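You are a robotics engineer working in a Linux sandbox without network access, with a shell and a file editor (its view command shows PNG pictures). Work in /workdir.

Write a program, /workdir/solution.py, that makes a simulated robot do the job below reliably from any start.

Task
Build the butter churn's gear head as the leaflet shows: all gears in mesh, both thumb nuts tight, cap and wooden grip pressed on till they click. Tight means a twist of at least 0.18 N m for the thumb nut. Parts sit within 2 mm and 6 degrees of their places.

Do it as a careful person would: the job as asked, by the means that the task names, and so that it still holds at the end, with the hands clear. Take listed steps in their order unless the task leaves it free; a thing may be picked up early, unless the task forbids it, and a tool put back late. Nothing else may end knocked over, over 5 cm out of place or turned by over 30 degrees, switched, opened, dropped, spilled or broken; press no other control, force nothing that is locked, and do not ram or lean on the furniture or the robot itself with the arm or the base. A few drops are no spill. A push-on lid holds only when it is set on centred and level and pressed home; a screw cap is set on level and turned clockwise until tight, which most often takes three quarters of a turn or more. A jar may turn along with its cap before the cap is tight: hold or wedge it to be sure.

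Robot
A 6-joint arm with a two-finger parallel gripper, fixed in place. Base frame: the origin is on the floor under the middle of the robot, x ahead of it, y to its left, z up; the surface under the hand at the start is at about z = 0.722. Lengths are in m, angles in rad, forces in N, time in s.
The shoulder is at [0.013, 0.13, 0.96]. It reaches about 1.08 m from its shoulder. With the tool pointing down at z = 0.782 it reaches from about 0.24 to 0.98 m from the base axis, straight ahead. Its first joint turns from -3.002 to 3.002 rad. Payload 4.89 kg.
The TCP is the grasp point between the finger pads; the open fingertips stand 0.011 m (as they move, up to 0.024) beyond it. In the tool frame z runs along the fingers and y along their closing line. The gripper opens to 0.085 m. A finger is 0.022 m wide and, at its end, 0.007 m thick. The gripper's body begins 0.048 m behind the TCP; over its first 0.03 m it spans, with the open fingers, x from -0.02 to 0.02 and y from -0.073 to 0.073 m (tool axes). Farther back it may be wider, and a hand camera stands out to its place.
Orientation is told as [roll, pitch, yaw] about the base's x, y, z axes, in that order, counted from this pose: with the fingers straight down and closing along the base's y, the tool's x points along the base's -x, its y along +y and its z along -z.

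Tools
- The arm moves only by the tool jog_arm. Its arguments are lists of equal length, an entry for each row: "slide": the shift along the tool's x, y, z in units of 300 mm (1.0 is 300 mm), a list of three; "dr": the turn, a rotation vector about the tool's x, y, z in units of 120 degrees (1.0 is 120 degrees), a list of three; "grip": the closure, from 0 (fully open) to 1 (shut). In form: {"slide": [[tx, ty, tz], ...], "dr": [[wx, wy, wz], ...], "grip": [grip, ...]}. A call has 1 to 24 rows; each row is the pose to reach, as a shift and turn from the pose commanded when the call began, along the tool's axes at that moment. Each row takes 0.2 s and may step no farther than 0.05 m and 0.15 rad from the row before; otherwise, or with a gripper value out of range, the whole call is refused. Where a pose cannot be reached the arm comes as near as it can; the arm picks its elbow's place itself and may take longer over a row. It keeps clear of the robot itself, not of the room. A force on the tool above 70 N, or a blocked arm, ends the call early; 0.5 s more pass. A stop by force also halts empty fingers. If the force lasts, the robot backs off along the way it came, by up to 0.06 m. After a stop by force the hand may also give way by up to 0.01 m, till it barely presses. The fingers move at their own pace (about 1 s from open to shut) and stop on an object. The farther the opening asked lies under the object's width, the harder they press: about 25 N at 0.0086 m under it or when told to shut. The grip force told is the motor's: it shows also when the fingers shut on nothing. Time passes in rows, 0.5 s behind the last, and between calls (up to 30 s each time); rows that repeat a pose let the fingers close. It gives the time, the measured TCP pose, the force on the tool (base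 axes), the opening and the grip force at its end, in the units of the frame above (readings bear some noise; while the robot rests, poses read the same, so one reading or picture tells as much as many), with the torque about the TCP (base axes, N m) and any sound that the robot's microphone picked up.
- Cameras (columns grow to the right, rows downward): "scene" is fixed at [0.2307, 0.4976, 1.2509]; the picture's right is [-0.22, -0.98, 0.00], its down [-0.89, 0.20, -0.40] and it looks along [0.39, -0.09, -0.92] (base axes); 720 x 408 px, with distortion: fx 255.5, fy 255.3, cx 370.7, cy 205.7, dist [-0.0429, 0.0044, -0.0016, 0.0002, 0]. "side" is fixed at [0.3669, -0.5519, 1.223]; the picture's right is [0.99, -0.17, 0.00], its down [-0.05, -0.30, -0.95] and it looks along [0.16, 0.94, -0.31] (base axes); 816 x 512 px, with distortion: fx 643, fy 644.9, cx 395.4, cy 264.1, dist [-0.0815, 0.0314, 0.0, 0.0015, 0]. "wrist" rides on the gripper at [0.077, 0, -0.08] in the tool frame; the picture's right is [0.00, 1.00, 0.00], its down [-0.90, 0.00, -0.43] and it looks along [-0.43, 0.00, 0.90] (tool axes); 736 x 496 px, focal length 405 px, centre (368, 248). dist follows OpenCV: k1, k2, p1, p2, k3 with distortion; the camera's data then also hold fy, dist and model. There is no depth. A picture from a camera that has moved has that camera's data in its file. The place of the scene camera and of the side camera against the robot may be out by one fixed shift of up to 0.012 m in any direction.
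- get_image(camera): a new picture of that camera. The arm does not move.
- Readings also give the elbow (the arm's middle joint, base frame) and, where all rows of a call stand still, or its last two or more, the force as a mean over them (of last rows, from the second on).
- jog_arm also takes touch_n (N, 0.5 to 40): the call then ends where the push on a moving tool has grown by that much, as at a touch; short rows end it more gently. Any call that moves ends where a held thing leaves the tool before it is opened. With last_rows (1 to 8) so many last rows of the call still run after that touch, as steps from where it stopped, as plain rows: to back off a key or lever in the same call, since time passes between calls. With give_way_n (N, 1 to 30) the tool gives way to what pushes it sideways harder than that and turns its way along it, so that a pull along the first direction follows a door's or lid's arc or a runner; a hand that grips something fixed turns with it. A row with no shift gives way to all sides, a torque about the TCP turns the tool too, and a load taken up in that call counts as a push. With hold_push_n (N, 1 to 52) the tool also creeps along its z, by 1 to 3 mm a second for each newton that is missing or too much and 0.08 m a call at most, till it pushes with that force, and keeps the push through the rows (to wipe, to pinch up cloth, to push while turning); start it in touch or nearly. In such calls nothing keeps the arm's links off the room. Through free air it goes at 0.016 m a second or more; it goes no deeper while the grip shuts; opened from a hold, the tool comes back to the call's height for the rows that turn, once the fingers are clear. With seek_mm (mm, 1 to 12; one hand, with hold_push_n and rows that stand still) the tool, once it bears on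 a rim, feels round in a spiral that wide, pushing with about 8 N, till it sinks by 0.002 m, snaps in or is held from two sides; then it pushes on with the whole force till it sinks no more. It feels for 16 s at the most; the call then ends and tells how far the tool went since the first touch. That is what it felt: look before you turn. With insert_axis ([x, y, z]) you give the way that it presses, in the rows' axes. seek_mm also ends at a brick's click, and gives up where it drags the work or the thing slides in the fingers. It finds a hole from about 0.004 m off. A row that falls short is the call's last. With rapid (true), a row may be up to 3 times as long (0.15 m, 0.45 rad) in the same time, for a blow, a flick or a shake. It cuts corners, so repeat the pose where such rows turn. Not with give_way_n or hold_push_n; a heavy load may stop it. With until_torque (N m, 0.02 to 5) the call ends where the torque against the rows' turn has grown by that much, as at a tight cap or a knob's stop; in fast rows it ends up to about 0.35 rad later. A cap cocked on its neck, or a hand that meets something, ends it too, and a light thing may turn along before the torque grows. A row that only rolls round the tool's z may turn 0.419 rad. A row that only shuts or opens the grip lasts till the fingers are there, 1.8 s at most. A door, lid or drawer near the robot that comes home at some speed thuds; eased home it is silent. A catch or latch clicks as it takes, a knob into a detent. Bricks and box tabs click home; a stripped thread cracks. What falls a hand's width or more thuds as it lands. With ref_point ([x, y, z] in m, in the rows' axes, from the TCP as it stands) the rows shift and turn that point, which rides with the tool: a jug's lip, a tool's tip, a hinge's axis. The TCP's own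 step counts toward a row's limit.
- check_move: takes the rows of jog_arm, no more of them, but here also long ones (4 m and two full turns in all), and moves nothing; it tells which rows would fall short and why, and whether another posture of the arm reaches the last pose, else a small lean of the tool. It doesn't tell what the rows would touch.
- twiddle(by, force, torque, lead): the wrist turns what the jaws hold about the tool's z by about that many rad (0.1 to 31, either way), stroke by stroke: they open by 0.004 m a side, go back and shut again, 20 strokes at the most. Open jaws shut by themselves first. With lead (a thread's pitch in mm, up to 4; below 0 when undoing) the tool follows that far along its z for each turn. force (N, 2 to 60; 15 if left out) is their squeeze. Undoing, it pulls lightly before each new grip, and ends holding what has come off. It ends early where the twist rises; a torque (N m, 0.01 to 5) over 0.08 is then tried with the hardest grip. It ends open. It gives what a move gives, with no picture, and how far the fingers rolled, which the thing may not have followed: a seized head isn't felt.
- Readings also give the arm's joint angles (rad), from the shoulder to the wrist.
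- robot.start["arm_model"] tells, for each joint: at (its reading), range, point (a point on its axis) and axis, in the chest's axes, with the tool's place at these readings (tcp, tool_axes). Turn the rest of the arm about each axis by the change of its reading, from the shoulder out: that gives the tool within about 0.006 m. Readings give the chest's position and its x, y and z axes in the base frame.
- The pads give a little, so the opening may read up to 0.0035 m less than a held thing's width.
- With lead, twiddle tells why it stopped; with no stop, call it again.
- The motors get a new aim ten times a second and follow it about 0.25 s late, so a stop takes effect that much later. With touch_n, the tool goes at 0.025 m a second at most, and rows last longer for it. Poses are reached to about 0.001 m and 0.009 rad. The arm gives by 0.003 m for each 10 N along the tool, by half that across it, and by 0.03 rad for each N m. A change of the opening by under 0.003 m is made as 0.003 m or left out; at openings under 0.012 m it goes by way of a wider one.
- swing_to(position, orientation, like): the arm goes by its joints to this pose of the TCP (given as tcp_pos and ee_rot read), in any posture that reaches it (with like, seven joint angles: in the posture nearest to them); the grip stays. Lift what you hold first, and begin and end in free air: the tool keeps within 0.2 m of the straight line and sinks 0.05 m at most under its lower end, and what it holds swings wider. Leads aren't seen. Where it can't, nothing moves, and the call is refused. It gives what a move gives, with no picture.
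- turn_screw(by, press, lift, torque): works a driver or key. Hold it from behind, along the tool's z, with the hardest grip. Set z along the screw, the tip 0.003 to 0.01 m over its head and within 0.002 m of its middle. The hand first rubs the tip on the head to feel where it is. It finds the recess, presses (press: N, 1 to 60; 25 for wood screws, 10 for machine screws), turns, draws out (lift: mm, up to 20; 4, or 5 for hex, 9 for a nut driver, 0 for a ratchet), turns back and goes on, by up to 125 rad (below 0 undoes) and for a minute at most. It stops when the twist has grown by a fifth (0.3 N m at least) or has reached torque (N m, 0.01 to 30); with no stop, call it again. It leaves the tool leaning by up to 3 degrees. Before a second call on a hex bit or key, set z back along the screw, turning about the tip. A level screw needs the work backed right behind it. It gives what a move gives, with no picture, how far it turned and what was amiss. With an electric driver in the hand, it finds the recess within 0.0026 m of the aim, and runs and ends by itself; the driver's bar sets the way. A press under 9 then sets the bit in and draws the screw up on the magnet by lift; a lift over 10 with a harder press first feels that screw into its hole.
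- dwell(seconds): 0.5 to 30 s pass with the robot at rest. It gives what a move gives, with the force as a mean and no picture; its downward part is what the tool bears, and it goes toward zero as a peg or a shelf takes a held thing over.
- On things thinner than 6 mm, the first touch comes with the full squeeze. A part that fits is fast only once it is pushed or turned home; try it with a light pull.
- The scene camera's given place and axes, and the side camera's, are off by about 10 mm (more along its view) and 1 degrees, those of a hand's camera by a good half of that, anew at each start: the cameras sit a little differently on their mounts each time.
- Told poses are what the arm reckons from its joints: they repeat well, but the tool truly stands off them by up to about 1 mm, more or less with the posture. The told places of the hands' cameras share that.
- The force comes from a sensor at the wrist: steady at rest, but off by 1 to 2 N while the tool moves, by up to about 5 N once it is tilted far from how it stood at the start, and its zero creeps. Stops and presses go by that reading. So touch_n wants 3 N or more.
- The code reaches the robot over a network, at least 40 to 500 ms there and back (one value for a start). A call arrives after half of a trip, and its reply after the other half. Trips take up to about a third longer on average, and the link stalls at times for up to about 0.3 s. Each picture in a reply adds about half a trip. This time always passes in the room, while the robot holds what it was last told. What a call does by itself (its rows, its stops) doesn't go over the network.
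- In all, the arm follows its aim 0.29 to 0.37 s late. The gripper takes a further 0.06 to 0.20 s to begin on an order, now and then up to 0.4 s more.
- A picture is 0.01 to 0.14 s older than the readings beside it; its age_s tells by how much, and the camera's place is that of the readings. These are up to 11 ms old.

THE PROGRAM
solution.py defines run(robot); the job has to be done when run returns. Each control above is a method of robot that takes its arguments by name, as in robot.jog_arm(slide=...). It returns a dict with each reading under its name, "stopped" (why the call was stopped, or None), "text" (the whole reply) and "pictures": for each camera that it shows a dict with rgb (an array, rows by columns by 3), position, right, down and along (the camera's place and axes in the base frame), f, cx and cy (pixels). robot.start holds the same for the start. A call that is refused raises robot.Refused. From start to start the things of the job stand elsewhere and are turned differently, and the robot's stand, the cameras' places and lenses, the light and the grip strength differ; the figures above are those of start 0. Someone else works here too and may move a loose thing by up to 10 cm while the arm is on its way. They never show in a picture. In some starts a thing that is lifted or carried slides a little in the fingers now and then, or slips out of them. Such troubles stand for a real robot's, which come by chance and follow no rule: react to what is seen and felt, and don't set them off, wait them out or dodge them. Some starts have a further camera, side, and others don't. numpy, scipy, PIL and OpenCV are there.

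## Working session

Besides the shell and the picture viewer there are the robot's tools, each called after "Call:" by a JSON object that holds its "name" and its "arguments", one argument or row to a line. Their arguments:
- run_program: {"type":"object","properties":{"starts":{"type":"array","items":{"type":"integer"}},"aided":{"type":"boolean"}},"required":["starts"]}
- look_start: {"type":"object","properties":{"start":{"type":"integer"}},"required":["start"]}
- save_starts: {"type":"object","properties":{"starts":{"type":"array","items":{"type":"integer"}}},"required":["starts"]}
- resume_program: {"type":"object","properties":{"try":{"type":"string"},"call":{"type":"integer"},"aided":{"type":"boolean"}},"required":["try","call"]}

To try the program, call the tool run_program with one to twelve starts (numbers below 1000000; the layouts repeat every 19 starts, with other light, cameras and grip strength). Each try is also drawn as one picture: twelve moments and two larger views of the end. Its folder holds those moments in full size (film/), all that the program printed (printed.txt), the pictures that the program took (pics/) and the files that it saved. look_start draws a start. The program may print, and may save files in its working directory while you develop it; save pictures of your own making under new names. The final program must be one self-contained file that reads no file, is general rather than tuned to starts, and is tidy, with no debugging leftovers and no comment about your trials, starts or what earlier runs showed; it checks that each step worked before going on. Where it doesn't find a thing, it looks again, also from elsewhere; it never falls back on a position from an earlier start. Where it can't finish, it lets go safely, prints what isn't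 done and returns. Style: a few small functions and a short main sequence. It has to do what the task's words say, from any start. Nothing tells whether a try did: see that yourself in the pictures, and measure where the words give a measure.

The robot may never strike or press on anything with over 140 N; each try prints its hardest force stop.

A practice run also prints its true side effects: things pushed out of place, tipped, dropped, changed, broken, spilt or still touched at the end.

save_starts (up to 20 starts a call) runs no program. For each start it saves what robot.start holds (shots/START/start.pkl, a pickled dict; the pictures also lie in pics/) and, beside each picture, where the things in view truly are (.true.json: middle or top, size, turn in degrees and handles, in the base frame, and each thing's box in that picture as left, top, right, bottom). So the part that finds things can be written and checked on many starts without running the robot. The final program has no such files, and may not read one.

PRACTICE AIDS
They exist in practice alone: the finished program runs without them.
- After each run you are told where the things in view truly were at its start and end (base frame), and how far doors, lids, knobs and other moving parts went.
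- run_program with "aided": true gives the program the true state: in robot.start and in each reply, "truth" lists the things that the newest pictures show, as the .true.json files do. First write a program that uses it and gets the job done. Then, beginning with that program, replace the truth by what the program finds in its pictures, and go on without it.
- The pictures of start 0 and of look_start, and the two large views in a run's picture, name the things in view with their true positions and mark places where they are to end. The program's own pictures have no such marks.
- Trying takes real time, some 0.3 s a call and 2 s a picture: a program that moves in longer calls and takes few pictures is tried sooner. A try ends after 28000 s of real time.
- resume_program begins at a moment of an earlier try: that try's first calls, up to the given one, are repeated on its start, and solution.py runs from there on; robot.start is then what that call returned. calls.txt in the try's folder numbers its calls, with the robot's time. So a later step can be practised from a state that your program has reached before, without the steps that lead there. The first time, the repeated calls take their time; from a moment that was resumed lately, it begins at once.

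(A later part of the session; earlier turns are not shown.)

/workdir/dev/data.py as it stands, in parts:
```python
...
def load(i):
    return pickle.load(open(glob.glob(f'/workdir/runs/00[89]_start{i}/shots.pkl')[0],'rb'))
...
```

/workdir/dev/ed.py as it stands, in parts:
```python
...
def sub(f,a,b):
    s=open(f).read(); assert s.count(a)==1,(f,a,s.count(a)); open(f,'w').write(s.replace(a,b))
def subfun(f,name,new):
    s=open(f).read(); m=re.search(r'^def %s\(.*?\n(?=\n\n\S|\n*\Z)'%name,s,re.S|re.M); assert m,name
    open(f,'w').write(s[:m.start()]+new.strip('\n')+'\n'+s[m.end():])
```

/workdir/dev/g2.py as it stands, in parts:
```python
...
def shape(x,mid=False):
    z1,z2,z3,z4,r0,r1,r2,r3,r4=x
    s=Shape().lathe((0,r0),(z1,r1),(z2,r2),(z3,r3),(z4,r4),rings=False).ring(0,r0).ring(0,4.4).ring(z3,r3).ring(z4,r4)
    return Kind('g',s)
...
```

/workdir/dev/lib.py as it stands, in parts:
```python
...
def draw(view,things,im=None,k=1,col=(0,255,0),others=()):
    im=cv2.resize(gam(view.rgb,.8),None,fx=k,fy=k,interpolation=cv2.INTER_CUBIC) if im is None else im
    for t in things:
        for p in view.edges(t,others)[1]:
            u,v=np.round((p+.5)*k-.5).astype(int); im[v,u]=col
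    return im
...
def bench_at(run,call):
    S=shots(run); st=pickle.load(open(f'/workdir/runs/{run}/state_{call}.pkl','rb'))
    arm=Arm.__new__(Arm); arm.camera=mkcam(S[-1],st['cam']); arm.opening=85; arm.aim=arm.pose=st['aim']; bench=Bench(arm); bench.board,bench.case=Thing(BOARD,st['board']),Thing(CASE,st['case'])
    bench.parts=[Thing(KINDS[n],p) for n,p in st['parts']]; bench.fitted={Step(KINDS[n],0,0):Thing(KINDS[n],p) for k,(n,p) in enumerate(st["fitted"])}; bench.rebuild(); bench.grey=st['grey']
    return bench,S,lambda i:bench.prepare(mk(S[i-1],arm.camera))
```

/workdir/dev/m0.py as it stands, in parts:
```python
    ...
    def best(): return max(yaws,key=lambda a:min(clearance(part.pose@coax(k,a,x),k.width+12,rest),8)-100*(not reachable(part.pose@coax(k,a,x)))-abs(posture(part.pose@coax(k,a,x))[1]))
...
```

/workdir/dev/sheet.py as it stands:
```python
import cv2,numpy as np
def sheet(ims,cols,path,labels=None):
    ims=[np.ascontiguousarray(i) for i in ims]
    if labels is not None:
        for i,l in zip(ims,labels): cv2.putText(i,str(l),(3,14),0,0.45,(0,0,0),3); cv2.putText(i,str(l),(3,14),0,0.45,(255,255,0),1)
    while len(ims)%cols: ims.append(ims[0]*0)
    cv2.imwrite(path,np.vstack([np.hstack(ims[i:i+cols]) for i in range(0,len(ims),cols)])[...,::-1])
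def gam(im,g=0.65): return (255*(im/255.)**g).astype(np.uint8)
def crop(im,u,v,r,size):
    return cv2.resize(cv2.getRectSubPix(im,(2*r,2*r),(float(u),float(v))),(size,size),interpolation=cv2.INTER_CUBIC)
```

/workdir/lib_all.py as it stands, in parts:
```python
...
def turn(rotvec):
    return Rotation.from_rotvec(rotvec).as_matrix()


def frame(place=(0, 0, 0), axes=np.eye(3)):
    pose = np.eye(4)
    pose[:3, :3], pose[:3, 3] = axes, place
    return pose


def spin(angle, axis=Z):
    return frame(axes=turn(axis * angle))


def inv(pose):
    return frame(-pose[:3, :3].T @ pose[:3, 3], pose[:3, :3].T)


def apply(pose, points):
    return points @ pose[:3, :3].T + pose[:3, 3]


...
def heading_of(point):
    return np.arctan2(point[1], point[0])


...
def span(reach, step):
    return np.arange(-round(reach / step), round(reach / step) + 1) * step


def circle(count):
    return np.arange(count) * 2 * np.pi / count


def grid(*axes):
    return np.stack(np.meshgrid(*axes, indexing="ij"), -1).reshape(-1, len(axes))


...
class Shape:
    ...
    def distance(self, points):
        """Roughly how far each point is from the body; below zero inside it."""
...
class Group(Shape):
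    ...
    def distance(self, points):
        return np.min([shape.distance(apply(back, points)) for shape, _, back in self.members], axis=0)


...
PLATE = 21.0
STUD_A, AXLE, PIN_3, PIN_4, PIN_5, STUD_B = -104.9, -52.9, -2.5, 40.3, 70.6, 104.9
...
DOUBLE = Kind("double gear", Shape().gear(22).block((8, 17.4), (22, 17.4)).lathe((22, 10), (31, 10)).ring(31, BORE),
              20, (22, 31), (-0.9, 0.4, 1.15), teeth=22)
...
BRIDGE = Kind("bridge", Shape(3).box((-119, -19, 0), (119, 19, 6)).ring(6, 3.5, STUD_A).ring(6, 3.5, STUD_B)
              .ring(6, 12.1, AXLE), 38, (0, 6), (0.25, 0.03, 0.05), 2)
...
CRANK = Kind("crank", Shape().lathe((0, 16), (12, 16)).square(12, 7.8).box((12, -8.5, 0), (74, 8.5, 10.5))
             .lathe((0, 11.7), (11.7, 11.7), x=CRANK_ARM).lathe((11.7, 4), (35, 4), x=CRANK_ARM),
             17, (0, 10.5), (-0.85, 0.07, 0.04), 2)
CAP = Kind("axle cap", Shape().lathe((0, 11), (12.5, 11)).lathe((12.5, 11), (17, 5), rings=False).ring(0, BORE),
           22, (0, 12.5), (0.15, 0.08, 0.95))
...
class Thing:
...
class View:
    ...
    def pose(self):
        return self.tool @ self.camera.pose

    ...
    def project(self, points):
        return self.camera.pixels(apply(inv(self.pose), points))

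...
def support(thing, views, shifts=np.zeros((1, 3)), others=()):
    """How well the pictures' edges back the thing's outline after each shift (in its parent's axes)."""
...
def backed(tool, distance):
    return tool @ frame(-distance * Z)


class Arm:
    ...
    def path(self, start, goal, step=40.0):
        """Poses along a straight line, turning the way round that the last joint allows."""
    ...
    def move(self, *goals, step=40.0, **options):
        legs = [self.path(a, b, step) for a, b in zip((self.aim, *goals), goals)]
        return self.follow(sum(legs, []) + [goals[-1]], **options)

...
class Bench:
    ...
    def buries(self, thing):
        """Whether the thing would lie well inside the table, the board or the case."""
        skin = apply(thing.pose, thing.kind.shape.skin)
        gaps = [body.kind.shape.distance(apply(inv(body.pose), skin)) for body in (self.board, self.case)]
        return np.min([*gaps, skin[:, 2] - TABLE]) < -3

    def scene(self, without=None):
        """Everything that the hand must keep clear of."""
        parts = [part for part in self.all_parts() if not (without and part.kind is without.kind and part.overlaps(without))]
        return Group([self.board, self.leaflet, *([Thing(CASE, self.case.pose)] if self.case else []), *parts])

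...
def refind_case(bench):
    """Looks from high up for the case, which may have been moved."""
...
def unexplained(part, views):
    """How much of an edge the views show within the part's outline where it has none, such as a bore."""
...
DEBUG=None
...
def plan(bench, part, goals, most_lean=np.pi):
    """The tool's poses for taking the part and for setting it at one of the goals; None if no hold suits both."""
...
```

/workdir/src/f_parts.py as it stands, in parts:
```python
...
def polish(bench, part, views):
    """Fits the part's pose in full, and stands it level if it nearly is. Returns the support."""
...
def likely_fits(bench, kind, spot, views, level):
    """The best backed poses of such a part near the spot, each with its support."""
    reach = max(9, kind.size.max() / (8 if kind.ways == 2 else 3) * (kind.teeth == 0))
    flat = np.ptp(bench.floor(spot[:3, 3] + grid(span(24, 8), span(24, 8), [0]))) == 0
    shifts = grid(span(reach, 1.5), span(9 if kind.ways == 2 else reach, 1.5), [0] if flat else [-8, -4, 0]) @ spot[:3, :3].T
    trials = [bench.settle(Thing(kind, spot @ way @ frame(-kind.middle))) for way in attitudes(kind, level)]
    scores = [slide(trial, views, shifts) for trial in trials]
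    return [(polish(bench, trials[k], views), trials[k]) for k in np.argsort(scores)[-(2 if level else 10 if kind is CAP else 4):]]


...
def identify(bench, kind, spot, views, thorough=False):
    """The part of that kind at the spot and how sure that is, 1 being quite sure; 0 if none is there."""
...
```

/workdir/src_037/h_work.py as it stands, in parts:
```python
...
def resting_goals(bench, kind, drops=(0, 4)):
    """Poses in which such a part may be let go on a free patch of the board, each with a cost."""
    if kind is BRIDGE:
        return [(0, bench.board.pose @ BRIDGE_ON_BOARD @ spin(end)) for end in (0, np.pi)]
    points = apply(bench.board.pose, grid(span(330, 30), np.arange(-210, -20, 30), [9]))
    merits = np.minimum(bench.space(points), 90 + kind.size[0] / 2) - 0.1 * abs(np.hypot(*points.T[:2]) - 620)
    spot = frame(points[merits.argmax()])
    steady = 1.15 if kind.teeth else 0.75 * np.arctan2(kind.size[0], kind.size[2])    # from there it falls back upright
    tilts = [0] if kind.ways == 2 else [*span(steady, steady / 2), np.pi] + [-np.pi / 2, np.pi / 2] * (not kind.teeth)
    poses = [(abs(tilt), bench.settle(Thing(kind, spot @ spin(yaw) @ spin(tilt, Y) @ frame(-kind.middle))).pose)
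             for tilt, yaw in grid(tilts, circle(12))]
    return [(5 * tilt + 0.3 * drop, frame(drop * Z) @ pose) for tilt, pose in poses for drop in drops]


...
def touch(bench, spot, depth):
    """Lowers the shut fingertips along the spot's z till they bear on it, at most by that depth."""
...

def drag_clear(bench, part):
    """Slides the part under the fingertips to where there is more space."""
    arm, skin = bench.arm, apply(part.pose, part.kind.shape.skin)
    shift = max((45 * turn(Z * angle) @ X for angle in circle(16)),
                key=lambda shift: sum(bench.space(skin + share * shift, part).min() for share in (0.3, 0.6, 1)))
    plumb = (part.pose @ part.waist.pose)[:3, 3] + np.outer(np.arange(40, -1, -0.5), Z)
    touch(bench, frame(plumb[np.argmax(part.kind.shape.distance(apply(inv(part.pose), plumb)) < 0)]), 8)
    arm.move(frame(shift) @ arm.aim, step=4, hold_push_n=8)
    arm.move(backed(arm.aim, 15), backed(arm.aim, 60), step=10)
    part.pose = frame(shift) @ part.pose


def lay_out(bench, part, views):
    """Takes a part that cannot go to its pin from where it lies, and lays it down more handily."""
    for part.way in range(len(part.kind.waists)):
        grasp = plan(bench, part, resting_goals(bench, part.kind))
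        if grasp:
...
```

```bash
cd /workdir; cat dev/lg; echo; sed -n 1,200p runs/038_start215/log.txt | cut -c1-210 | head -90
```

```text
#!/bin/bash
# dev/lg RUN 'from regex' nth lines
awk -v p="$2" -v n="${3:-1}" '$0~p{c++} c>=n' /workdir/runs/$1/log.txt | head -${4:-30} | sed -E 's/the force on the tool changed by as much as was asked; the commanded pose now li?e?s? /touch/; s/; the commanded pose is now the( measured one)?//; s/stopped in //; s/ +/ /g; s/\[ /[/g' | cut -c1-175

  42.5 case gear case [559.  431.8 780.7] tilt 0.0 yaw -153 ERR [-0.  -0.2 -0.3] truetilt 0 yaw -153 [ 3.39 -2.37 -5.62  0.31 -0.3  -0.4 ]
  42.5 ===== bridge 0 call 22 shot 10 cpu 9
  81.4 survey shot 22
 122.8 located bridge [771.2 274.9 745.8] tilt 0.1 yaw -45 ERR [ 0.2 -0.1 -0.2] truetilt 0 yaw -45 s 0.82 shot 24
 122.8 plan way 0 [0, 0] tip [ 0. -0. -6.]
 139.1 reached [ 0.34  0.13 -0.14  0.17  0.03  0.05] bridge [771.5 274.8 745.7] tilt 0.3 yaw -45 ERR [ 0.5 -0.2 -0.3] truetilt 0 yaw -45
 143.0 took w 38.1 F [ 0.3  0.2 -2. ]
 149.6 let go F [-0.3  0.2 -1.9] p [544.4 506.  778.7]
 153.0 PUT bridge
 162.9 located bridge [545.  506.2 733.5] tilt 0.3 yaw -153 ERR [-0.   0.2 -0.5] truetilt 0 yaw -153 s 0.71 shot 27
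 162.9 plan way 0 None None
 162.9 plan way 0 None None
 162.9 DRAG
 187.6    STOP call 73 stopped in row 12: the force on the tool changed by as much as was asked; the commanded pose now lie  p [545.1 506.3 760.6] F [ 0.   0.5 -0.4] w 0.0
 202.3 located bridge [506.5 521.  733.9] tilt 0.0 yaw -156 ERR [ 0.5 -2.  -0.1] truetilt 0 yaw -158 s 0.47 shot 29
 202.3 plan way 0 [0, 0] tip [-0. -0.  1.]
 202.3 FIT TO GO bridge after 1
 202.3 ===== crank -52.9 call 80 shot 29 cpu 120
 216.5 located crank [254.2 761.1 748.1] tilt 0.1 yaw -25 ERR [ 0.2  0.1 -0.9] truetilt 0 yaw -25 s 0.61 shot 31
 216.5 plan way 0 [0, 0] tip [38.85  0.    2.25]
 234.8 reached [ 0.18  0.07 -0.17  0.02 -0.    0.02] crank [254.4 761.1 747.9] tilt 0.1 yaw -25 ERR [ 0.4  0.1 -1.1] truetilt 0 yaw -25
 238.4 took w 16.0 F [-0.1  0.5 -2.5]
 245.1 let go F [-0.1  0.  -1.7] p [544.7 502.9 788.6]
 248.7 PUT crank
 259.6 located crank [546.8 499.3 750.4] tilt 15.6 yaw -153 ERR [ 0.8  0.3 -1.6] truetilt 12 yaw -153 s 0.51 shot 34
 259.6 plan way 0 None None
 259.6 plan way 0 None None
 259.6 DRAG
 287.4    STOP call 107 stopped in row 10: the force on the tool changed by as much as was asked; the commanded pose now lie  p [545.7 502.3 770.9] F [-0.2  0.3 -0.6] w 0.0
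 302.4 scan missing  ['crank'] -> ['crank']
 371.5 survey shot 48
 371.5 scan missing  ['crank'] -> []
 411.1 scan missing  ['crank'] -> ['crank']
 478.4 survey shot 62
 478.4 scan missing  ['crank'] -> ['crank']
 517.1 scan missing {'on_top': True} ['crank'] -> ['crank']
 585.2 survey shot 76
 585.2 scan missing  ['crank'] -> []
 626.6 scan missing  ['crank'] -> ['crank']
 626.6 TROUBLE in locate the crank is nowhere to be seen call 211 shot 78
 667.6 REFIND case [-3.47  8.57 -0.34 -0.07  0.12 -3.49] s [0.   0.57 0.57] ERR [-0.1  0.6 -0.6] truetilt 0 yaw -157 shot 80
 667.6 ===== pinion 70.6 call 217 shot 80 cpu 672
 679.9 scan missing  ['crank'] -> ['crank']
 679.9 located pinion [695.7 190.7 739.2] tilt 0.0 yaw 39 ERR [-0.3 -0.3  0.2] truetilt 0 yaw -21 s 0.50 shot 82
 679.9 plan way 0 [52, 57] tip [ 6.92 -1.85 18.31]
 722.7 reached [-0.1  -0.18 -0.07  0.01 -0.   -0.06] pinion [695.8 190.5 739.1] tilt 0.0 yaw 39 ERR [-0.2 -0.5  0.1] truetilt 0 yaw -21
 726.4 took w 17.7 F [-1.1  0.8 -3.5]
 735.2 let go F [ 2.1 -2.9  1.6] p [312.6 568.4 756.5]
 738.8 PUT pinion
 750.7 scan missing  ['crank', 'pinion', 'pinion'] -> ['crank', 'pinion']
 789.2 scan missing  ['crank', 'pinion'] -> ['crank', 'pinion']
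 789.2 located pinion [305.1 565.7 739. ] tilt 179.7 yaw 162 ERR [ 0.1 -0.3  0. ] truetilt 180 yaw -78 s 0.52 shot 87
 789.2 plan way 0 None None
 789.2 plan way 0 None None
 789.2 plan way 1 [14, 14] tip [-0.76  1.82 12.03]
 829.2 reached [-0.07  0.12 -0.07 -0.02 -0.03 -0.05] pinion [305.2 565.8 739.1] tilt 179.7 yaw 162 ERR [ 0.2 -0.2  0.1] truetilt 180 yaw -78
 832.8 took w 34.0 F [-0.7  0.2 -1.5]
 832.8 SET_DOWN
 840.1 let go F [-1.8  0.4 -0.6] p [287.6 540.5 760. ]
 853.0 scan missing  ['crank', 'pinion'] -> ['crank', 'pinion']
 853.0 located pinion [290.  543.8 739. ] tilt 179.5 yaw -38 ERR [ 0.  -0.2 -0. ] truetilt 180 yaw -68 s 0.55 shot 90
 853.0 plan way 0 None None
 853.0 plan way 0 None None
 853.0 plan way 1 [13, 14] tip [ 0.26  1.96 12.03]
 893.5 reached [-0.08  0.11 -0.04 -0.   -0.02 -0.04] pinion [289.9 543.7 739. ] tilt 179.5 yaw -38 ERR [-0.1 -0.3 -0. ] truetilt 180 yaw -68
 897.3 took w 34.0 F [-0.6 -1.6 -0.7]
 897.3 SET_DOWN
 904.4 let go F [-0.6 -0.9  0.2] p [291.4 547.5 759.5]
 917.6 scan missing  ['crank', 'pinion'] -> ['crank', 'pinion']
 917.6 located pinion [289.5 543.8 738.9] tilt 179.2 yaw -128 ERR [ 0.5 -0.2 -0.1] truetilt 180 yaw -68 s 0.55 shot 93
 917.6 plan way 0 None None
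 917.6 plan way 0 None None
 917.6 plan way 1 [19, 20] tip [ 2.43 -0.08 10.85]
 958.9 reached [ 0.37  0.2  -0.07  0.02  0.02  0.02] pinion [289.2 543.6 739. ] tilt 179.2 yaw -128 ERR [ 0.2 -0.4 -0. ] truetilt 180 yaw -68
 963.2 took w 34.3 F [ 0.4 -1.2  0. ]
 963.2 SET_DOWN
 970.5 let go F [-0.3 -0.9  0.4] p [292.1 549.6 760.7]
 984.1 scan missing  ['crank', 'pinion'] -> ['crank', 'pinion']
 984.1 located pinion [289.2 544.3 739.2] tilt 179.5 yaw -122 ERR [0.2 0.3 0.2] truetilt 180 yaw -62 s 0.54 shot 96
 984.1 plan way 0 None None
 984.1 plan way 0 None None
 984.1 plan way 1 [8, 8] tip [ 1.3   0.13 13.17]
1025.0 reached [ 0.17 -0.01 -0.04 -0.02  0.02 -0.05] pinion [289.1 544.2 739.3] tilt 179.6 yaw -122 ERR [0.1 0.2 0.3] truetilt 180 yaw -62
1028.3    STOP call 303 stopped in row 6: the held thing left the tool; the commanded pose is now the measured one  p [290.5 546.4 819.8] F [-0.3 -0.9  0.3] w 0.0
1028.3 TROUBLE in take the arm stopped on its way (stopped in row 6: the held thing left the tool; the commanded pose is now the measured one) call 303 shot 97
1039.4 REFIND case [0. 0. 0. 0. 0. 0.] s [0.57 0.58 0.58] ERR [-0.1  0.6 -0.6] truetilt 0 yaw -157 shot 99
1039.4 ===== double gear -2.5 call 308 shot 99 cpu 1227
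1052.4 scan missing  ['crank', 'pinion'] -> ['crank', 'pinion']
1052.4 located double gear [439.1 669.6 746. ] tilt 0.0 yaw 146 ERR [0.1 0.6 0. ] truetilt 0 yaw -51 s 0.61 shot 101
1052.4 plan way 0 [52, 57] tip [ 0.   -7.94 31.69]
```

```bash
cd /workdir; sed -n 1,45p runs/038_start216/log.txt | cut -c1-210; echo; sed -n 1,50p runs/038_start221/log.txt | cut -c1-210
```

```text
  40.1 case gear case [507.2 413.7 779. ] tilt 1.1 yaw -158 ERR [-0.8 -0.3  0. ] truetilt 1 yaw -158 [ 3.81  2.07  0.88  0.3   0.16 -0.84]
  40.1 ===== bridge 0 call 22 shot 10 cpu 8
  75.7 survey shot 22
  75.7 scan missing  all -> ['pillar']
 116.3 scan missing  ['pillar'] -> ['pillar']
 116.3 located bridge [858.6 262.  745.2] tilt 0.2 yaw -44 ERR [-1.4 -0.  -0.8] truetilt 0 yaw -44 s 0.82 shot 24
 116.3 plan way 0 [0, 1] tip [ 0.  0. -6.]
 143.7 reached [0.25 0.14 0.   0.26 0.03 0.04] bridge [858.9 261.9 745.2] tilt 0.5 yaw -44 ERR [-1.1 -0.1 -0.8] truetilt 0 yaw -44
 147.0 took w 37.9 F [ 0.2 -0.1 -1.4]
 157.5 let go F [ 0.3  0.  -1.3] p [461.4 474.1 777. ]
 160.9 PUT bridge
 171.4 scan missing  ['pillar'] -> ['pillar']
 171.4 located bridge [460.3 473.9 733.7] tilt 0.1 yaw -158 ERR [-0.7 -0.1 -0.3] truetilt 0 yaw -158 s 0.83 shot 27
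 171.4 plan way 0 None None
 171.4 plan way 0 None None
 171.4 DRAG
 205.2    STOP call 73 stopped in row 12: the force on the tool changed by as much as was asked; the commanded pose now lie  p [460.6 474.1 760.1] F [ 0.3 -0.3  0.2] w 0.0
 219.0 scan missing  ['pillar'] -> ['pillar']
 219.0 located bridge [419.7 457.4 733.7] tilt 0.1 yaw -158 ERR [-1.3 -0.6 -0.3] truetilt 0 yaw -158 s 0.84 shot 29
 219.0 plan way 0 None None
 219.0 plan way 0 None None
 219.0 DRAG
 256.7    STOP call 83 stopped in row 12: the force on the tool changed by as much as was asked; the commanded pose now lie  p [420.1 457.5 760.4] F [ 0.9 -0.3 -0.3] w 0.0
 270.6 scan missing  ['bridge', 'pillar'] -> ['bridge', 'pillar']
 334.9 survey shot 43
 334.9 scan missing  ['bridge', 'pillar'] -> ['bridge']
 372.4 scan missing {'on_top': True} ['bridge'] -> ['bridge']
 435.2 survey shot 57
 435.2 scan missing  ['bridge'] -> []
 475.3 scan missing  ['bridge'] -> ['bridge']
 538.3 survey shot 71
 538.3 scan missing  ['bridge'] -> ['bridge']
 577.1 scan missing {'on_top': True} ['bridge'] -> ['bridge']
 577.1 TROUBLE in locate the bridge is nowhere to be seen call 187 shot 73
 615.5 REFIND case [ 2.68  5.15 -0.02 -0.02 -0.12  2.91] s [0.07 0.58 0.58] ERR [-1.2 -0.1 -0.1] truetilt 1 yaw -155 shot 75
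 615.5 ===== crank -52.9 call 192 shot 75 cpu 532
 628.8 scan missing  ['bridge'] -> ['bridge']
 628.8 located crank [269.5 716.2 747.7] tilt 0.1 yaw -125 ERR [-0.5 -0.8 -1.3] truetilt 0 yaw -125 s 0.59 shot 77
 628.8 plan way 0 [0, 1] tip [38.85  0.    2.25]
 663.6 reached [ 0.17 -0.03 -0.01  0.04  0.09 -0.02] crank [269.3 716.1 747.7] tilt 0.1 yaw -125 ERR [-0.7 -0.9 -1.3] truetilt 0 yaw -125
 666.9 took w 16.1 F [ 0.1 -1.  -2.4]
 672.8 let go F [ 0.4 -0.7 -2. ] p [494.7 479.8 787. ]
 676.2 PUT crank
 685.1 scan missing  ['crank', 'bridge'] -> ['crank', 'bridge']
 748.6 survey shot 92

  40.1 case gear case [609.2 445.6 778.9] tilt 1.2 yaw 54 ERR [ 0.2  0.6 -0.1] truetilt 1 yaw 55 [ 1.44  1.44 -1.91  0.29 -0.41  0.08]
  40.1 ===== bridge 0 call 22 shot 10 cpu 8
  77.2 survey shot 22
 118.2 located bridge [945.7 294.6 745.8] tilt 0.2 yaw -46 ERR [-0.3  0.6 -0.2] truetilt 0 yaw -46 s 0.78 shot 24
 118.2 plan way 0 [11, 13] tip [ 1.59  0.   -4.84]
 129.8 reached [-0.12 -0.23  0.23  0.26  0.02  0.09] bridge [945.4 294.5 746. ] tilt 0.5 yaw -46 ERR [-0.6  0.5  0. ] truetilt 0 yaw -46
 133.3 took w 38.0 F [ 0.6  0.5 -2.2]
 139.4 let go F [ 0.6 -0.5  2.2] p [678.6 417.1 779. ]
 143.7 PUT bridge
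 152.0 located bridge [680.8 420.4 734.4] tilt 0.1 yaw 54 ERR [-0.2  0.4  0.4] truetilt 0 yaw 54 s 0.74 shot 27
 152.0 plan way 0 None None
 152.0 plan way 0 None None
 152.0 DRAG
 174.9    STOP call 72 stopped in row 12: the force on the tool changed by as much as was asked; the commanded pose now lie  p [680.9 420.3 761. ] F [0.1 0.3 0.2] w 0.0
 189.4 located bridge [665.  380.3 733.9] tilt 0.0 yaw 54 ERR [-0.   0.3 -0.1] truetilt 0 yaw 54 s 0.85 shot 29
 189.4 plan way 0 None None
 189.4 plan way 0 None None
 189.4 DRAG
 213.5    STOP call 82 stopped in row 12: the force on the tool changed by as much as was asked; the commanded pose now lie  p [665.1 380.3 761.2] F [ 0.1 -0.1  0.4] w 0.0
 228.1 located bridge [633.5 349.2 734. ] tilt 0.0 yaw 54 ERR [0.5 0.2 0. ] truetilt 0 yaw 54 s 0.81 shot 31
 228.1 plan way 0 None None
 228.1 plan way 0 None None
 228.1 DRAG
 251.3    STOP call 92 stopped in row 12: the force on the tool changed by as much as was asked; the commanded pose now lie  p [633.7 349.1 761. ] F [ 0.4 -0.1  0. ] w 0.0
 265.8 located bridge [617.7 309.3 732.3] tilt 177.0 yaw 54 ERR [0.7 1.3 0.3] truetilt 3 yaw 54 s 0.84 shot 33
 265.8 plan way 0 None None
 265.8 plan way 0 None None
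 265.8 DRAG
 278.7    STOP call 102 stopped in row 12: the force on the tool changed by as much as was asked; the commanded pose now lie  p [617.7 309.1 759.9] F [ 0.2 -0.3  0.5] w 0.0
 293.3 located bridge [587.3 279.2 731.6] tilt 1.4 yaw 53 ERR [1.3 2.2 0.6] truetilt 3 yaw 54 s 0.56 shot 35
 293.3 plan way 0 [1, 1] tip [-0.  0. -4.]
 293.3 FIT TO GO bridge after 4
 293.3 ===== crank -52.9 call 109 shot 35 cpu 179
 306.1 located crank [466.6 814.7 748.8] tilt 0.0 yaw 147 ERR [-0.4  0.7 -0.2] truetilt 0 yaw 148 s 0.60 shot 37
 306.1 plan way 0 [0, 1] tip [38.85 -0.    1.25]
 322.8 reached [-0.47  0.09 -0.05 -0.08 -0.01 -0.05] crank [467.  814.4 748.7] tilt 0.1 yaw 147 ERR [-0.   0.4 -0.3] truetilt 0 yaw 148
 326.3 took w 16.1 F [ 0.2  0.5 -2.2]
 333.0 let go F [ 0.   0.2 -1.6] p [677.5 421.1 786.4]
 336.3 PUT crank
 345.0 located crank [679.7 422.5 750.9] tilt 2.7 yaw 56 ERR [ 0.7 -0.5 -2.1] truetilt 4 yaw 55 s 0.46 shot 40
 345.0 plan way 0 None None
 345.0 plan way 0 None None
 345.0 DRAG
 370.0    STOP call 136 stopped in row 10: the force on the tool changed by as much as was asked; the commanded pose now lie  p [679.2 422.5 771.3] F [0.6 0.  2.2] w 0.0
 384.6 located crank [717.3 422.6 748.5] tilt 0.0 yaw 56 ERR [ 0.3  0.6 -0.5] truetilt 0 yaw 56 s 0.61 shot 42
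 384.6 plan way 0 [0, 1] tip [38.85  0.    1.25]
 384.6 FIT TO GO crank after 1
 384.6 ===== pinion 70.6 call 143 shot 42 cpu 206
 398.1 located pinion [846.7 296.4 739.5] tilt 0.0 yaw 120 ERR [-0.3  0.4  0.5] truetilt 0 yaw -30 s 0.53 shot 44
 398.1 plan way 0 None None
```

```bash
cd /workdir; for r in 215 216 217 221; do echo "## $r"; awk '/===== pinion/{c=1} c' runs/038_start$r/log.txt | grep -v "scan missing\|reached\|survey\|let go" | sed -E 's/ +/ /g; s/\[ /[/g; s/ERR \[[^]]*\]//' | cut -c1-130 | { [ $r = 215 ] && awk '/===== double/{c=1} c' || cat; }; done
```

```text
## 215
1039.4 ===== double gear -2.5 call 308 shot 99 cpu 1227
1052.4 located double gear [439.1 669.6 746. ] tilt 0.0 yaw 146  truetilt 0 yaw -51 s 0.61 shot 101
1052.4 plan way 0 [52, 57] tip [0. -7.94 31.69]
1098.6 took w 19.0 F [-2.3 1.5 -6.1]
1110.9 PUT double gear
1122.8 located double gear [333.1 640.2 747.7] tilt 131.6 yaw 152  truetilt 131 yaw -106 s 0.50 shot 104
1122.8 plan way 0 None None
1122.8 plan way 0 None None
1122.8 plan way 1 [57, 42] tip [13.89 -2.04 0.1 ]
1171.9 took w 59.2 F [0. 0.2 -3.2]
1171.9 SET_DOWN
1195.7 located double gear [305.2 641.4 746.1] tilt 0.0 yaw 52  truetilt 0 yaw -30 s 0.57 shot 107
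1195.7 plan way 0 [0, 0] tip [-0. -0. 23.5]
1195.7 FIT TO GO double gear after 1
1195.7 ===== drive gear -52.9 call 348 shot 107 cpu 1430
1233.9 located drive gear [204.9 675.6 758.9] tilt 0.1 yaw 33  truetilt 0 yaw 33 s 0.63 shot 109
1233.9 plan way 0 [52, 57] tip [9.51 0. 54.44]
1278.8 took w 15.0 F [-1.6 0.8 -6.5]
1285.9 STOP call 363 stopped in row 4: the force on the tool changed by as much as was asked; the commanded pose now lies p [633.5
1289.5 PUT drive gear
1299.7 located drive gear [586.7 268.4 759.2] tilt 0.1 yaw 90  truetilt 0 yaw 0 s 0.60 shot 112
1299.7 plan way 0 [0, 0] tip [-0. 0. 45.5]
1299.7 FIT TO GO drive gear after 0
## 216
 941.4 ===== pinion 70.6 call 289 shot 110 cpu 935
 974.4 located pinion [750.9 488.8 739. ] tilt 0.0 yaw -4  truetilt 0 yaw -154 s 0.59 shot 112
 974.4 plan way 0 None None
 974.4 plan way 1 None None
 974.4 NO AWKWARD PLAN
1081.0 located pinion [948.9 257.9 738.7] tilt 0.0 yaw 16  truetilt 0 yaw -14 s 0.57 shot 126
1081.0 plan way 0 [6, 7] tip [0.29 -0.08 9.51]
1081.0 FIT TO GO pinion after 0
1081.0 ===== double gear -2.5 call 327 shot 126 cpu 1109
1122.1 located double gear [364.8 492.6 746. ] tilt 0.1 yaw 136  truetilt 0 yaw 21 s 0.56 shot 128
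1122.1 plan way 0 [52, 57] tip [-0. -7.94 31.69]
1167.3 took w 19.7 F [-1.7 0.4 -2.6]
1175.3 STOP call 343 stopped in row 11: the force on the tool changed by as much as was asked; the commanded pose now lie p [399.3
1178.6 PUT double gear
1189.1 located double gear [366.2 632.2 762.7] tilt 49.6 yaw -169  truetilt 130 yaw -129 s 0.34 shot 131
1189.1 plan way 0 [50, 1] tip [0. -0. 23.5]
1189.1 FIT TO GO double gear after 0
1189.1 ===== drive gear -52.9 call 350 shot 131 cpu 1249
1226.9 located drive gear [431.8 737.9 759. ] tilt 0.1 yaw 68  truetilt 0 yaw -112 s 0.61 shot 133
1226.9 plan way 0 [52, 57] tip [-0. -9.51 54.44]
1271.1 took w 14.9 F [0.2 -2.8 -5.5]
1284.3 PUT drive gear
1295.2 located drive gear [726.4 207.8 751.5] tilt 121.5 yaw 124  truetilt 121 yaw -146 s 0.51 shot 136
1295.2 plan way 0 None None
1295.2 plan way 0 [13, 43] tip [-0.07 0. 59.99]
1340.9 took w 14.9 F [0.3 0.6 -4. ]
1340.9 SET_DOWN
1350.3 STOP call 383 stopped in row 22: the force on the tool changed by as much as was asked; the commanded pose now lie p [707.4
1362.0 located drive gear [705. 210.7 759.1] tilt 0.1 yaw 90  truetilt 0 yaw -90 s 0.59 shot 139
1362.0 plan way 0 [0, 1] tip [0. -0. 45.5]
1362.0 FIT TO GO drive gear after 1
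## 217
 304.9 ===== pinion 70.6 call 113 shot 36 cpu 184
 345.9 located pinion [753. 475. 739.] tilt 0.0 yaw 93  truetilt 0 yaw 63 s 0.56 shot 38
 345.9 plan way 0 None None
 345.9 plan way 1 None None
 345.9 NO AWKWARD PLAN
 383.9 located pinion [752.7 474.8 739.7] tilt 0.0 yaw -117  truetilt 0 yaw 63 s 0.56 shot 40
 383.9 plan way 0 [0, 0] tip [-0. -0. 9.5]
 383.9 FIT TO GO pinion after 0
 383.9 ===== double gear -2.5 call 124 shot 40 cpu 290
 425.1 located double gear [346.2 607.1 746.2] tilt 0.1 yaw 22  truetilt 0 yaw -10 s 0.62 shot 42
 425.1 plan way 0 [52, 57] tip [6.88 3.97 31.69]
 470.9 took w 19.6 F [-1.4 -0.5 -0.1]
 485.2 PUT double gear
 496.1 located double gear [767.9 152.2 763.9] tilt 48.4 yaw 118  truetilt 131 yaw -165 s 0.34 shot 45
 496.1 plan way 0 [48, 0] tip [0. -0. 23.5]
 496.1 FIT TO GO double gear after 0
 496.1 ===== drive gear -52.9 call 148 shot 45 cpu 376
 538.9 located drive gear [443.8 749.7 759.3] tilt 0.1 yaw 152  truetilt 0 yaw 62 s 0.62 shot 47
 538.9 plan way 0 [52, 57] tip [0. -9.51 54.44]
 584.6 took w 14.8 F [-1.8 -0.8 -0.9]
 592.0 STOP call 164 stopped in row 5: the force on the tool changed by as much as was asked; the commanded pose now lies p [395.1
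 595.8 PUT drive gear
 607.8 located drive gear [339. 653.3 759.5] tilt 0.1 yaw 90  truetilt 0 yaw 0 s 0.61 shot 50
 607.8 plan way 0 [0, 0] tip [0. -0. 45.5]
 607.8 FIT TO GO drive gear after 0
## 221
 384.6 ===== pinion 70.6 call 143 shot 42 cpu 206
 398.1 located pinion [846.7 296.4 739.5] tilt 0.0 yaw 120  truetilt 0 yaw -30 s 0.53 shot 44
 398.1 plan way 0 None None
 398.1 plan way 1 None None
 398.1 NO AWKWARD PLAN
 424.3 located pinion [846.9 296.5 739.4] tilt 0.0 yaw 179  truetilt 0 yaw -30 s 0.51 shot 46
 424.3 plan way 0 [0, 1] tip [-0. -0. 9.5]
 424.3 FIT TO GO pinion after 0
 424.3 ===== double gear -2.5 call 154 shot 46 cpu 276
 465.3 located double gear [577.3 757.4 746.4] tilt 0.0 yaw 21  truetilt 0 yaw -143 s 0.61 shot 48
 465.3 plan way 0 [52, 57] tip [6.88 3.97 31.69]
 509.5 took w 20.0 F [1.5 -1.2 -4.6]
 522.4 PUT double gear
 571.6 located double gear [500.8 564.2 748.3] tilt 131.6 yaw -12  truetilt 131 yaw 144 s 0.51 shot 53
 571.6 plan way 0 None None
 571.6 plan way 0 None None
 571.6 plan way 1 [57, 42] tip [14.04 -0.31 0.1 ]
 616.6 took w 58.9 F [1.5 1.4 -4.9]
 616.6 SET_DOWN
 628.7 STOP call 194 stopped in row 23: the force on the tool changed by as much as was asked; the commanded pose now lie p [480.2
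 640.3 located double gear [482.7 546.2 746.6] tilt 0.0 yaw 46  truetilt 0 yaw -134 s 0.55 shot 56
 640.3 plan way 0 [0, 1] tip [0. 0. 23.5]
 640.3 FIT TO GO double gear after 1
 640.3 ===== drive gear -52.9 call 201 shot 56 cpu 652
 678.1 located drive gear [434.8 677.6 759.3] tilt 0.2 yaw 112  truetilt 0 yaw 22 s 0.60 shot 58
 678.1 plan way 0 [52, 57] tip [-0. -9.51 54.44]
 721.9 STOP call 214 stopped in row 6: the held thing left the tool; the commanded pose is now the measured one p [425.7 673.1 861
 721.9 TROUBLE in take the arm stopped on its way (stopped in row 6: the held thing left the tool; the commanded pose is now the m
 732.8 REFIND case [0. 0. 0. 0. 0. 0.] s [0.58 0.58 0.58]  truetilt 1 yaw 55 shot 61
```

```bash
cd /workdir; cat > /tmp/e2.py <<'E'
import sys; sys.path.insert(0,'dev')
from ed import *
subfun('src/h_work.py','drag_clear','''
def drag_clear(bench, part):
    """Slides the part under the fingertips, by a free way, to where there is space round its waist."""
    arm, waist = bench.arm, (part.pose @ part.waist.pose)[:3, 3]
    shifts = np.array([turn(Z * angle) @ X * length for length, angle in grid((30, 45, 60, 80), circle(16))])
    sweeps = np.multiply.outer(np.linspace(0, 1, 9), shifts)[..., None, :] + apply(part.pose, part.kind.shape.skin)
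    gaps = bench.scene(part).distance(sweeps + 4 * Z).min(2)
    space = np.minimum(bench.space(waist + shifts, part), part.waist.width / 2 + 40)
    shift = shifts[np.argmax(space + 4 * gaps.min(0) - 0.1 * np.linalg.norm(shifts, axis=1))]
    plumb = waist + np.outer(np.arange(40, -1, -0.5), Z)
    touch(bench, frame(plumb[np.argmax(part.kind.shape.distance(apply(inv(part.pose), plumb)) < 0)]), 8)
    arm.move(frame(shift) @ arm.aim, step=4, hold_push_n=8)
    arm.move(backed(arm.aim, 15), backed(arm.aim, 60), step=10)
    part.pose = frame(shift) @ part.pose
    refind_case(bench)
''')
sub('src/h_work.py','''    tilts = [0] if kind.ways == 2 else [*span(steady, steady / 2), np.pi] + [-np.pi / 2, np.pi / 2] * (not kind.teeth)
''','''    lying = 2.3 if kind.teeth else np.pi / 2
    tilts = [0] if kind.ways == 2 else [*span(steady, steady / 2), -lying, lying, np.pi]
''')
sub('src/f_parts.py','''    return [(polish(bench, trials[k], views), trials[k]) for k in np.argsort(scores)[-(2 if level else 10 if kind is CAP else 4):]]
''','''    best = [trials[k] for k in np.argsort(scores)[::-1][:2 if level else 10 if kind is CAP else 4]]
    if kind.teeth and not level:    # a wheel looks the same from both sides
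        best += [Thing(kind, trial.pose @ frame(8 * Z) @ spin(np.pi, X)) for trial in best[:2]]
    return [(polish(bench, trial, views), trial) for trial in best]
''')
E
python /tmp/e2.py
cat > dev/m1.py <<'E'
from lib import *
import lib,time
for run,call,shots_,c in (('038_start216',327,(130,131),(366.2,632.2,752)),('038_start217',124,(44,45),(767.9,152.2,752)),('038_start215',308,(103,104),(333,640,750)),('038_start221',154,(52,53),(500,564,750))):
    b,S,view=bench_at(run,call); b.parts=[p for p in b.parts if p.kind is not DOUBLE]; V=[view(i) for i in shots_]
    t=[t for t in S[shots_[1]-1]['truth'] if t['name']=='double gear'][0]; tc=1000*np.array(t['centre'])
    for d in ((0,0),(10,0),(-10,0),(0,10),(0,-10),(-20,0),(0,20)):
        s,p=identify(b,DOUBLE,frame(tc+np.r_[d,0]),V,True); print(run,d,'%.2f tilt %.0f err %.1f'%(s,np.degrees(p.tilt),np.linalg.norm(p.middle-tc)),flush=True)
E
cat > dev/m2.py <<'E'
from lib import *
import lib,time
class Stop(Exception): pass
def fake_touch(bench,spot,depth): pass
lib.touch=fake_touch; lib.refind_case=lambda b:None
for run,call,kind,c,yaw in (('038_start215',80,BRIDGE,(545,506.2,733.9),-153),('038_start216',192,BRIDGE,(460.3,473.9,734),-158),('038_start221',109,BRIDGE,(680.8,420.4,734.4),54),('038_start215',80,CRANK,(546.8,499.3,750.4),-153),('038_start221',109,CRANK,(679.7,422.5,750.9),56)):
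    b,S,view=bench_at(run,call)
    if run.endswith('216'): b.case.pose=pickle.load(open(f'runs/{run}/state_22.pkl','rb'))['case']
    b.parts=[p for p in b.parts if p.kind not in (kind,BRIDGE)]; p=Thing(kind,frame(c,turn(Z*np.radians(yaw)))@frame(-kind.middle)); b.parts.append(p); b.arm.move=lambda *a,**k:None
    for k in range(3):
        before=p.pose; t0=time.time(); drag_clear(b,p); t1=time.time()-t0
        g=plan(b,p,[(0,b.case.pose@frame((AXLE*(kind is CRANK),0,PLATE+56)))],1.15)
        print(run,kind.name,'shift in case frame',(p.pose-before)[:3,3]@b.case.pose[:3,:3],'at',apply(inv(b.case.pose),p.middle),'plan',bool(g),'%.1fs'%t1,flush=True)
        if g: break
E
(timeout 550 ./py dev/m1.py > /tmp/a.txt 2>&1 & timeout 550 ./py dev/m2.py > /tmp/b.txt 2>&1; wait); cat /tmp/a.txt /tmp/b.txt
```

```text
038_start216 (0, 0) 1.28 tilt 130 err 1.8
038_start216 (10, 0) 1.26 tilt 130 err 1.8
038_start216 (-10, 0) 1.28 tilt 130 err 1.8
038_start216 (0, 10) 1.28 tilt 130 err 1.8
038_start216 (0, -10) 1.28 tilt 130 err 1.8
038_start216 (-20, 0) 1.28 tilt 130 err 1.8
038_start216 (0, 20) 0.00 tilt 134 err 14.8
038_start217 (0, 0) 0.95 tilt 49 err 23.9
038_start217 (10, 0) 1.28 tilt 131 err 0.9
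038_start217 (-10, 0) 0.96 tilt 49 err 23.8
038_start217 (0, 10) 0.95 tilt 49 err 23.9
038_start217 (0, -10) 1.28 tilt 131 err 0.9
038_start217 (-20, 0) 0.00 tilt 1 err 19.9
038_start217 (0, 20) 0.00 tilt 45 err 21.2
038_start215 (0, 0) 1.39 tilt 132 err 0.4
038_start215 (10, 0) 1.39 tilt 132 err 0.4
038_start215 (-10, 0) 1.39 tilt 132 err 0.4
038_start215 (0, 10) 1.39 tilt 132 err 0.4
038_start215 (0, -10) 1.39 tilt 132 err 0.4
038_start215 (-20, 0) 1.39 tilt 132 err 0.4
038_start215 (0, 20) 0.00 tilt 48 err 29.0
038_start221 (0, 0) 1.07 tilt 48 err 23.2
038_start221 (10, 0) 1.07 tilt 48 err 23.2
038_start221 (-10, 0) 1.07 tilt 48 err 23.2
038_start221 (0, 10) 1.07 tilt 48 err 23.2
038_start221 (0, -10) 1.07 tilt 48 err 23.2
038_start221 (-20, 0) 0.00 tilt 1 err 21.2
038_start221 (0, 20) 0.00 tilt 1 err 20.1
038_start215 bridge shift in case frame [ 14.2  -42.7   -0.02] at [  -6.59 -115.42    2.71] plan True 0.2s
038_start216 bridge shift in case frame [-16.73 -41.77  -0.59] at [   5.27 -114.81    3.91] plan True 0.1s
038_start221 bridge shift in case frame [-15.88 -25.45   0.24] at [  4.25 -98.18   4.64] plan True 0.1s
038_start215 crank shift in case frame [ -4.3  -59.85  -0.03] at [ -23.61 -125.6    19.2 ] plan True 0.1s
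038_start221 crank shift in case frame [ 13.53 -58.45  -0.51] at [  35.08 -129.13   20.38] plan True 0.1s
```

```bash
cd /workdir; cat > dev/m3.py <<'E'
from lib import *
import lib,time
ims=[]
for run,call,shots_ in (('038_start217',124,(44,45)),('038_start221',154,(52,53))):
    b,S,view=bench_at(run,call); b.parts=[p for p in b.parts if p.kind is not DOUBLE]; V=[view(i) for i in shots_]
    t=[t for t in S[shots_[1]-1]['truth'] if t['name']=='double gear'][0]; tc=1000*np.array(t['centre'])
    lib.DEBUG=[]; s,p=identify(b,DOUBLE,frame(tc),V,True)
    for sc,f in lib.DEBUG[0][1]: print(run,'%.2f raw %.2f u%.2f tilt %.0f az %.0f err %.1f'%(sc,support(f,V)[0],unexplained(f,V),np.degrees(f.tilt),np.degrees(heading_of(f.pose[:3,2])),np.linalg.norm(f.middle-tc)),'buried' if b.buries(f) else '')
    for v in V:
        im=draw(v,[p],k=3); u,w=(v.project(tc)*3).astype(int); ims.append(np.pad(im,((240,240),(240,240),(0,0)))[w:w+480,u:u+480][::-1,::-1])
cv2.imwrite('pics/t.png',np.hstack(ims)[...,::-1])
E
./py dev/m3.py
```

```text
038_start217 0.00 raw 0.08 u0.28 tilt 1 az 174 err 11.1 buried
038_start217 0.00 raw 0.08 u0.27 tilt 1 az 170 err 11.1 buried
038_start217 0.46 raw 0.46 u0.21 tilt 131 az -75 err 0.9 
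038_start217 0.46 raw 0.46 u0.21 tilt 131 az -75 err 0.8 
038_start217 0.46 raw 0.46 u0.21 tilt 131 az -75 err 0.9 
038_start217 0.00 raw 0.27 u0.26 tilt 124 az -79 err 2.7 buried
038_start217 0.34 raw 0.34 u0.12 tilt 49 az 105 err 23.9 
038_start217 0.34 raw 0.34 u0.12 tilt 48 az 105 err 24.0 
038_start221 0.00 raw 0.06 u0.27 tilt 1 az 161 err 13.5 buried
038_start221 0.00 raw 0.06 u0.26 tilt 0 az -117 err 14.7 buried
038_start221 0.51 raw 0.51 u0.25 tilt 132 az 170 err 0.4 
038_start221 0.51 raw 0.51 u0.25 tilt 132 az 170 err 0.4 
038_start221 0.51 raw 0.51 u0.25 tilt 132 az 170 err 0.4 
038_start221 0.37 raw 0.37 u0.27 tilt 129 az 167 err 2.3 
038_start221 0.38 raw 0.38 u0.14 tilt 48 az -10 err 23.2 
038_start221 0.38 raw 0.38 u0.14 tilt 48 az -10 err 23.2 
```

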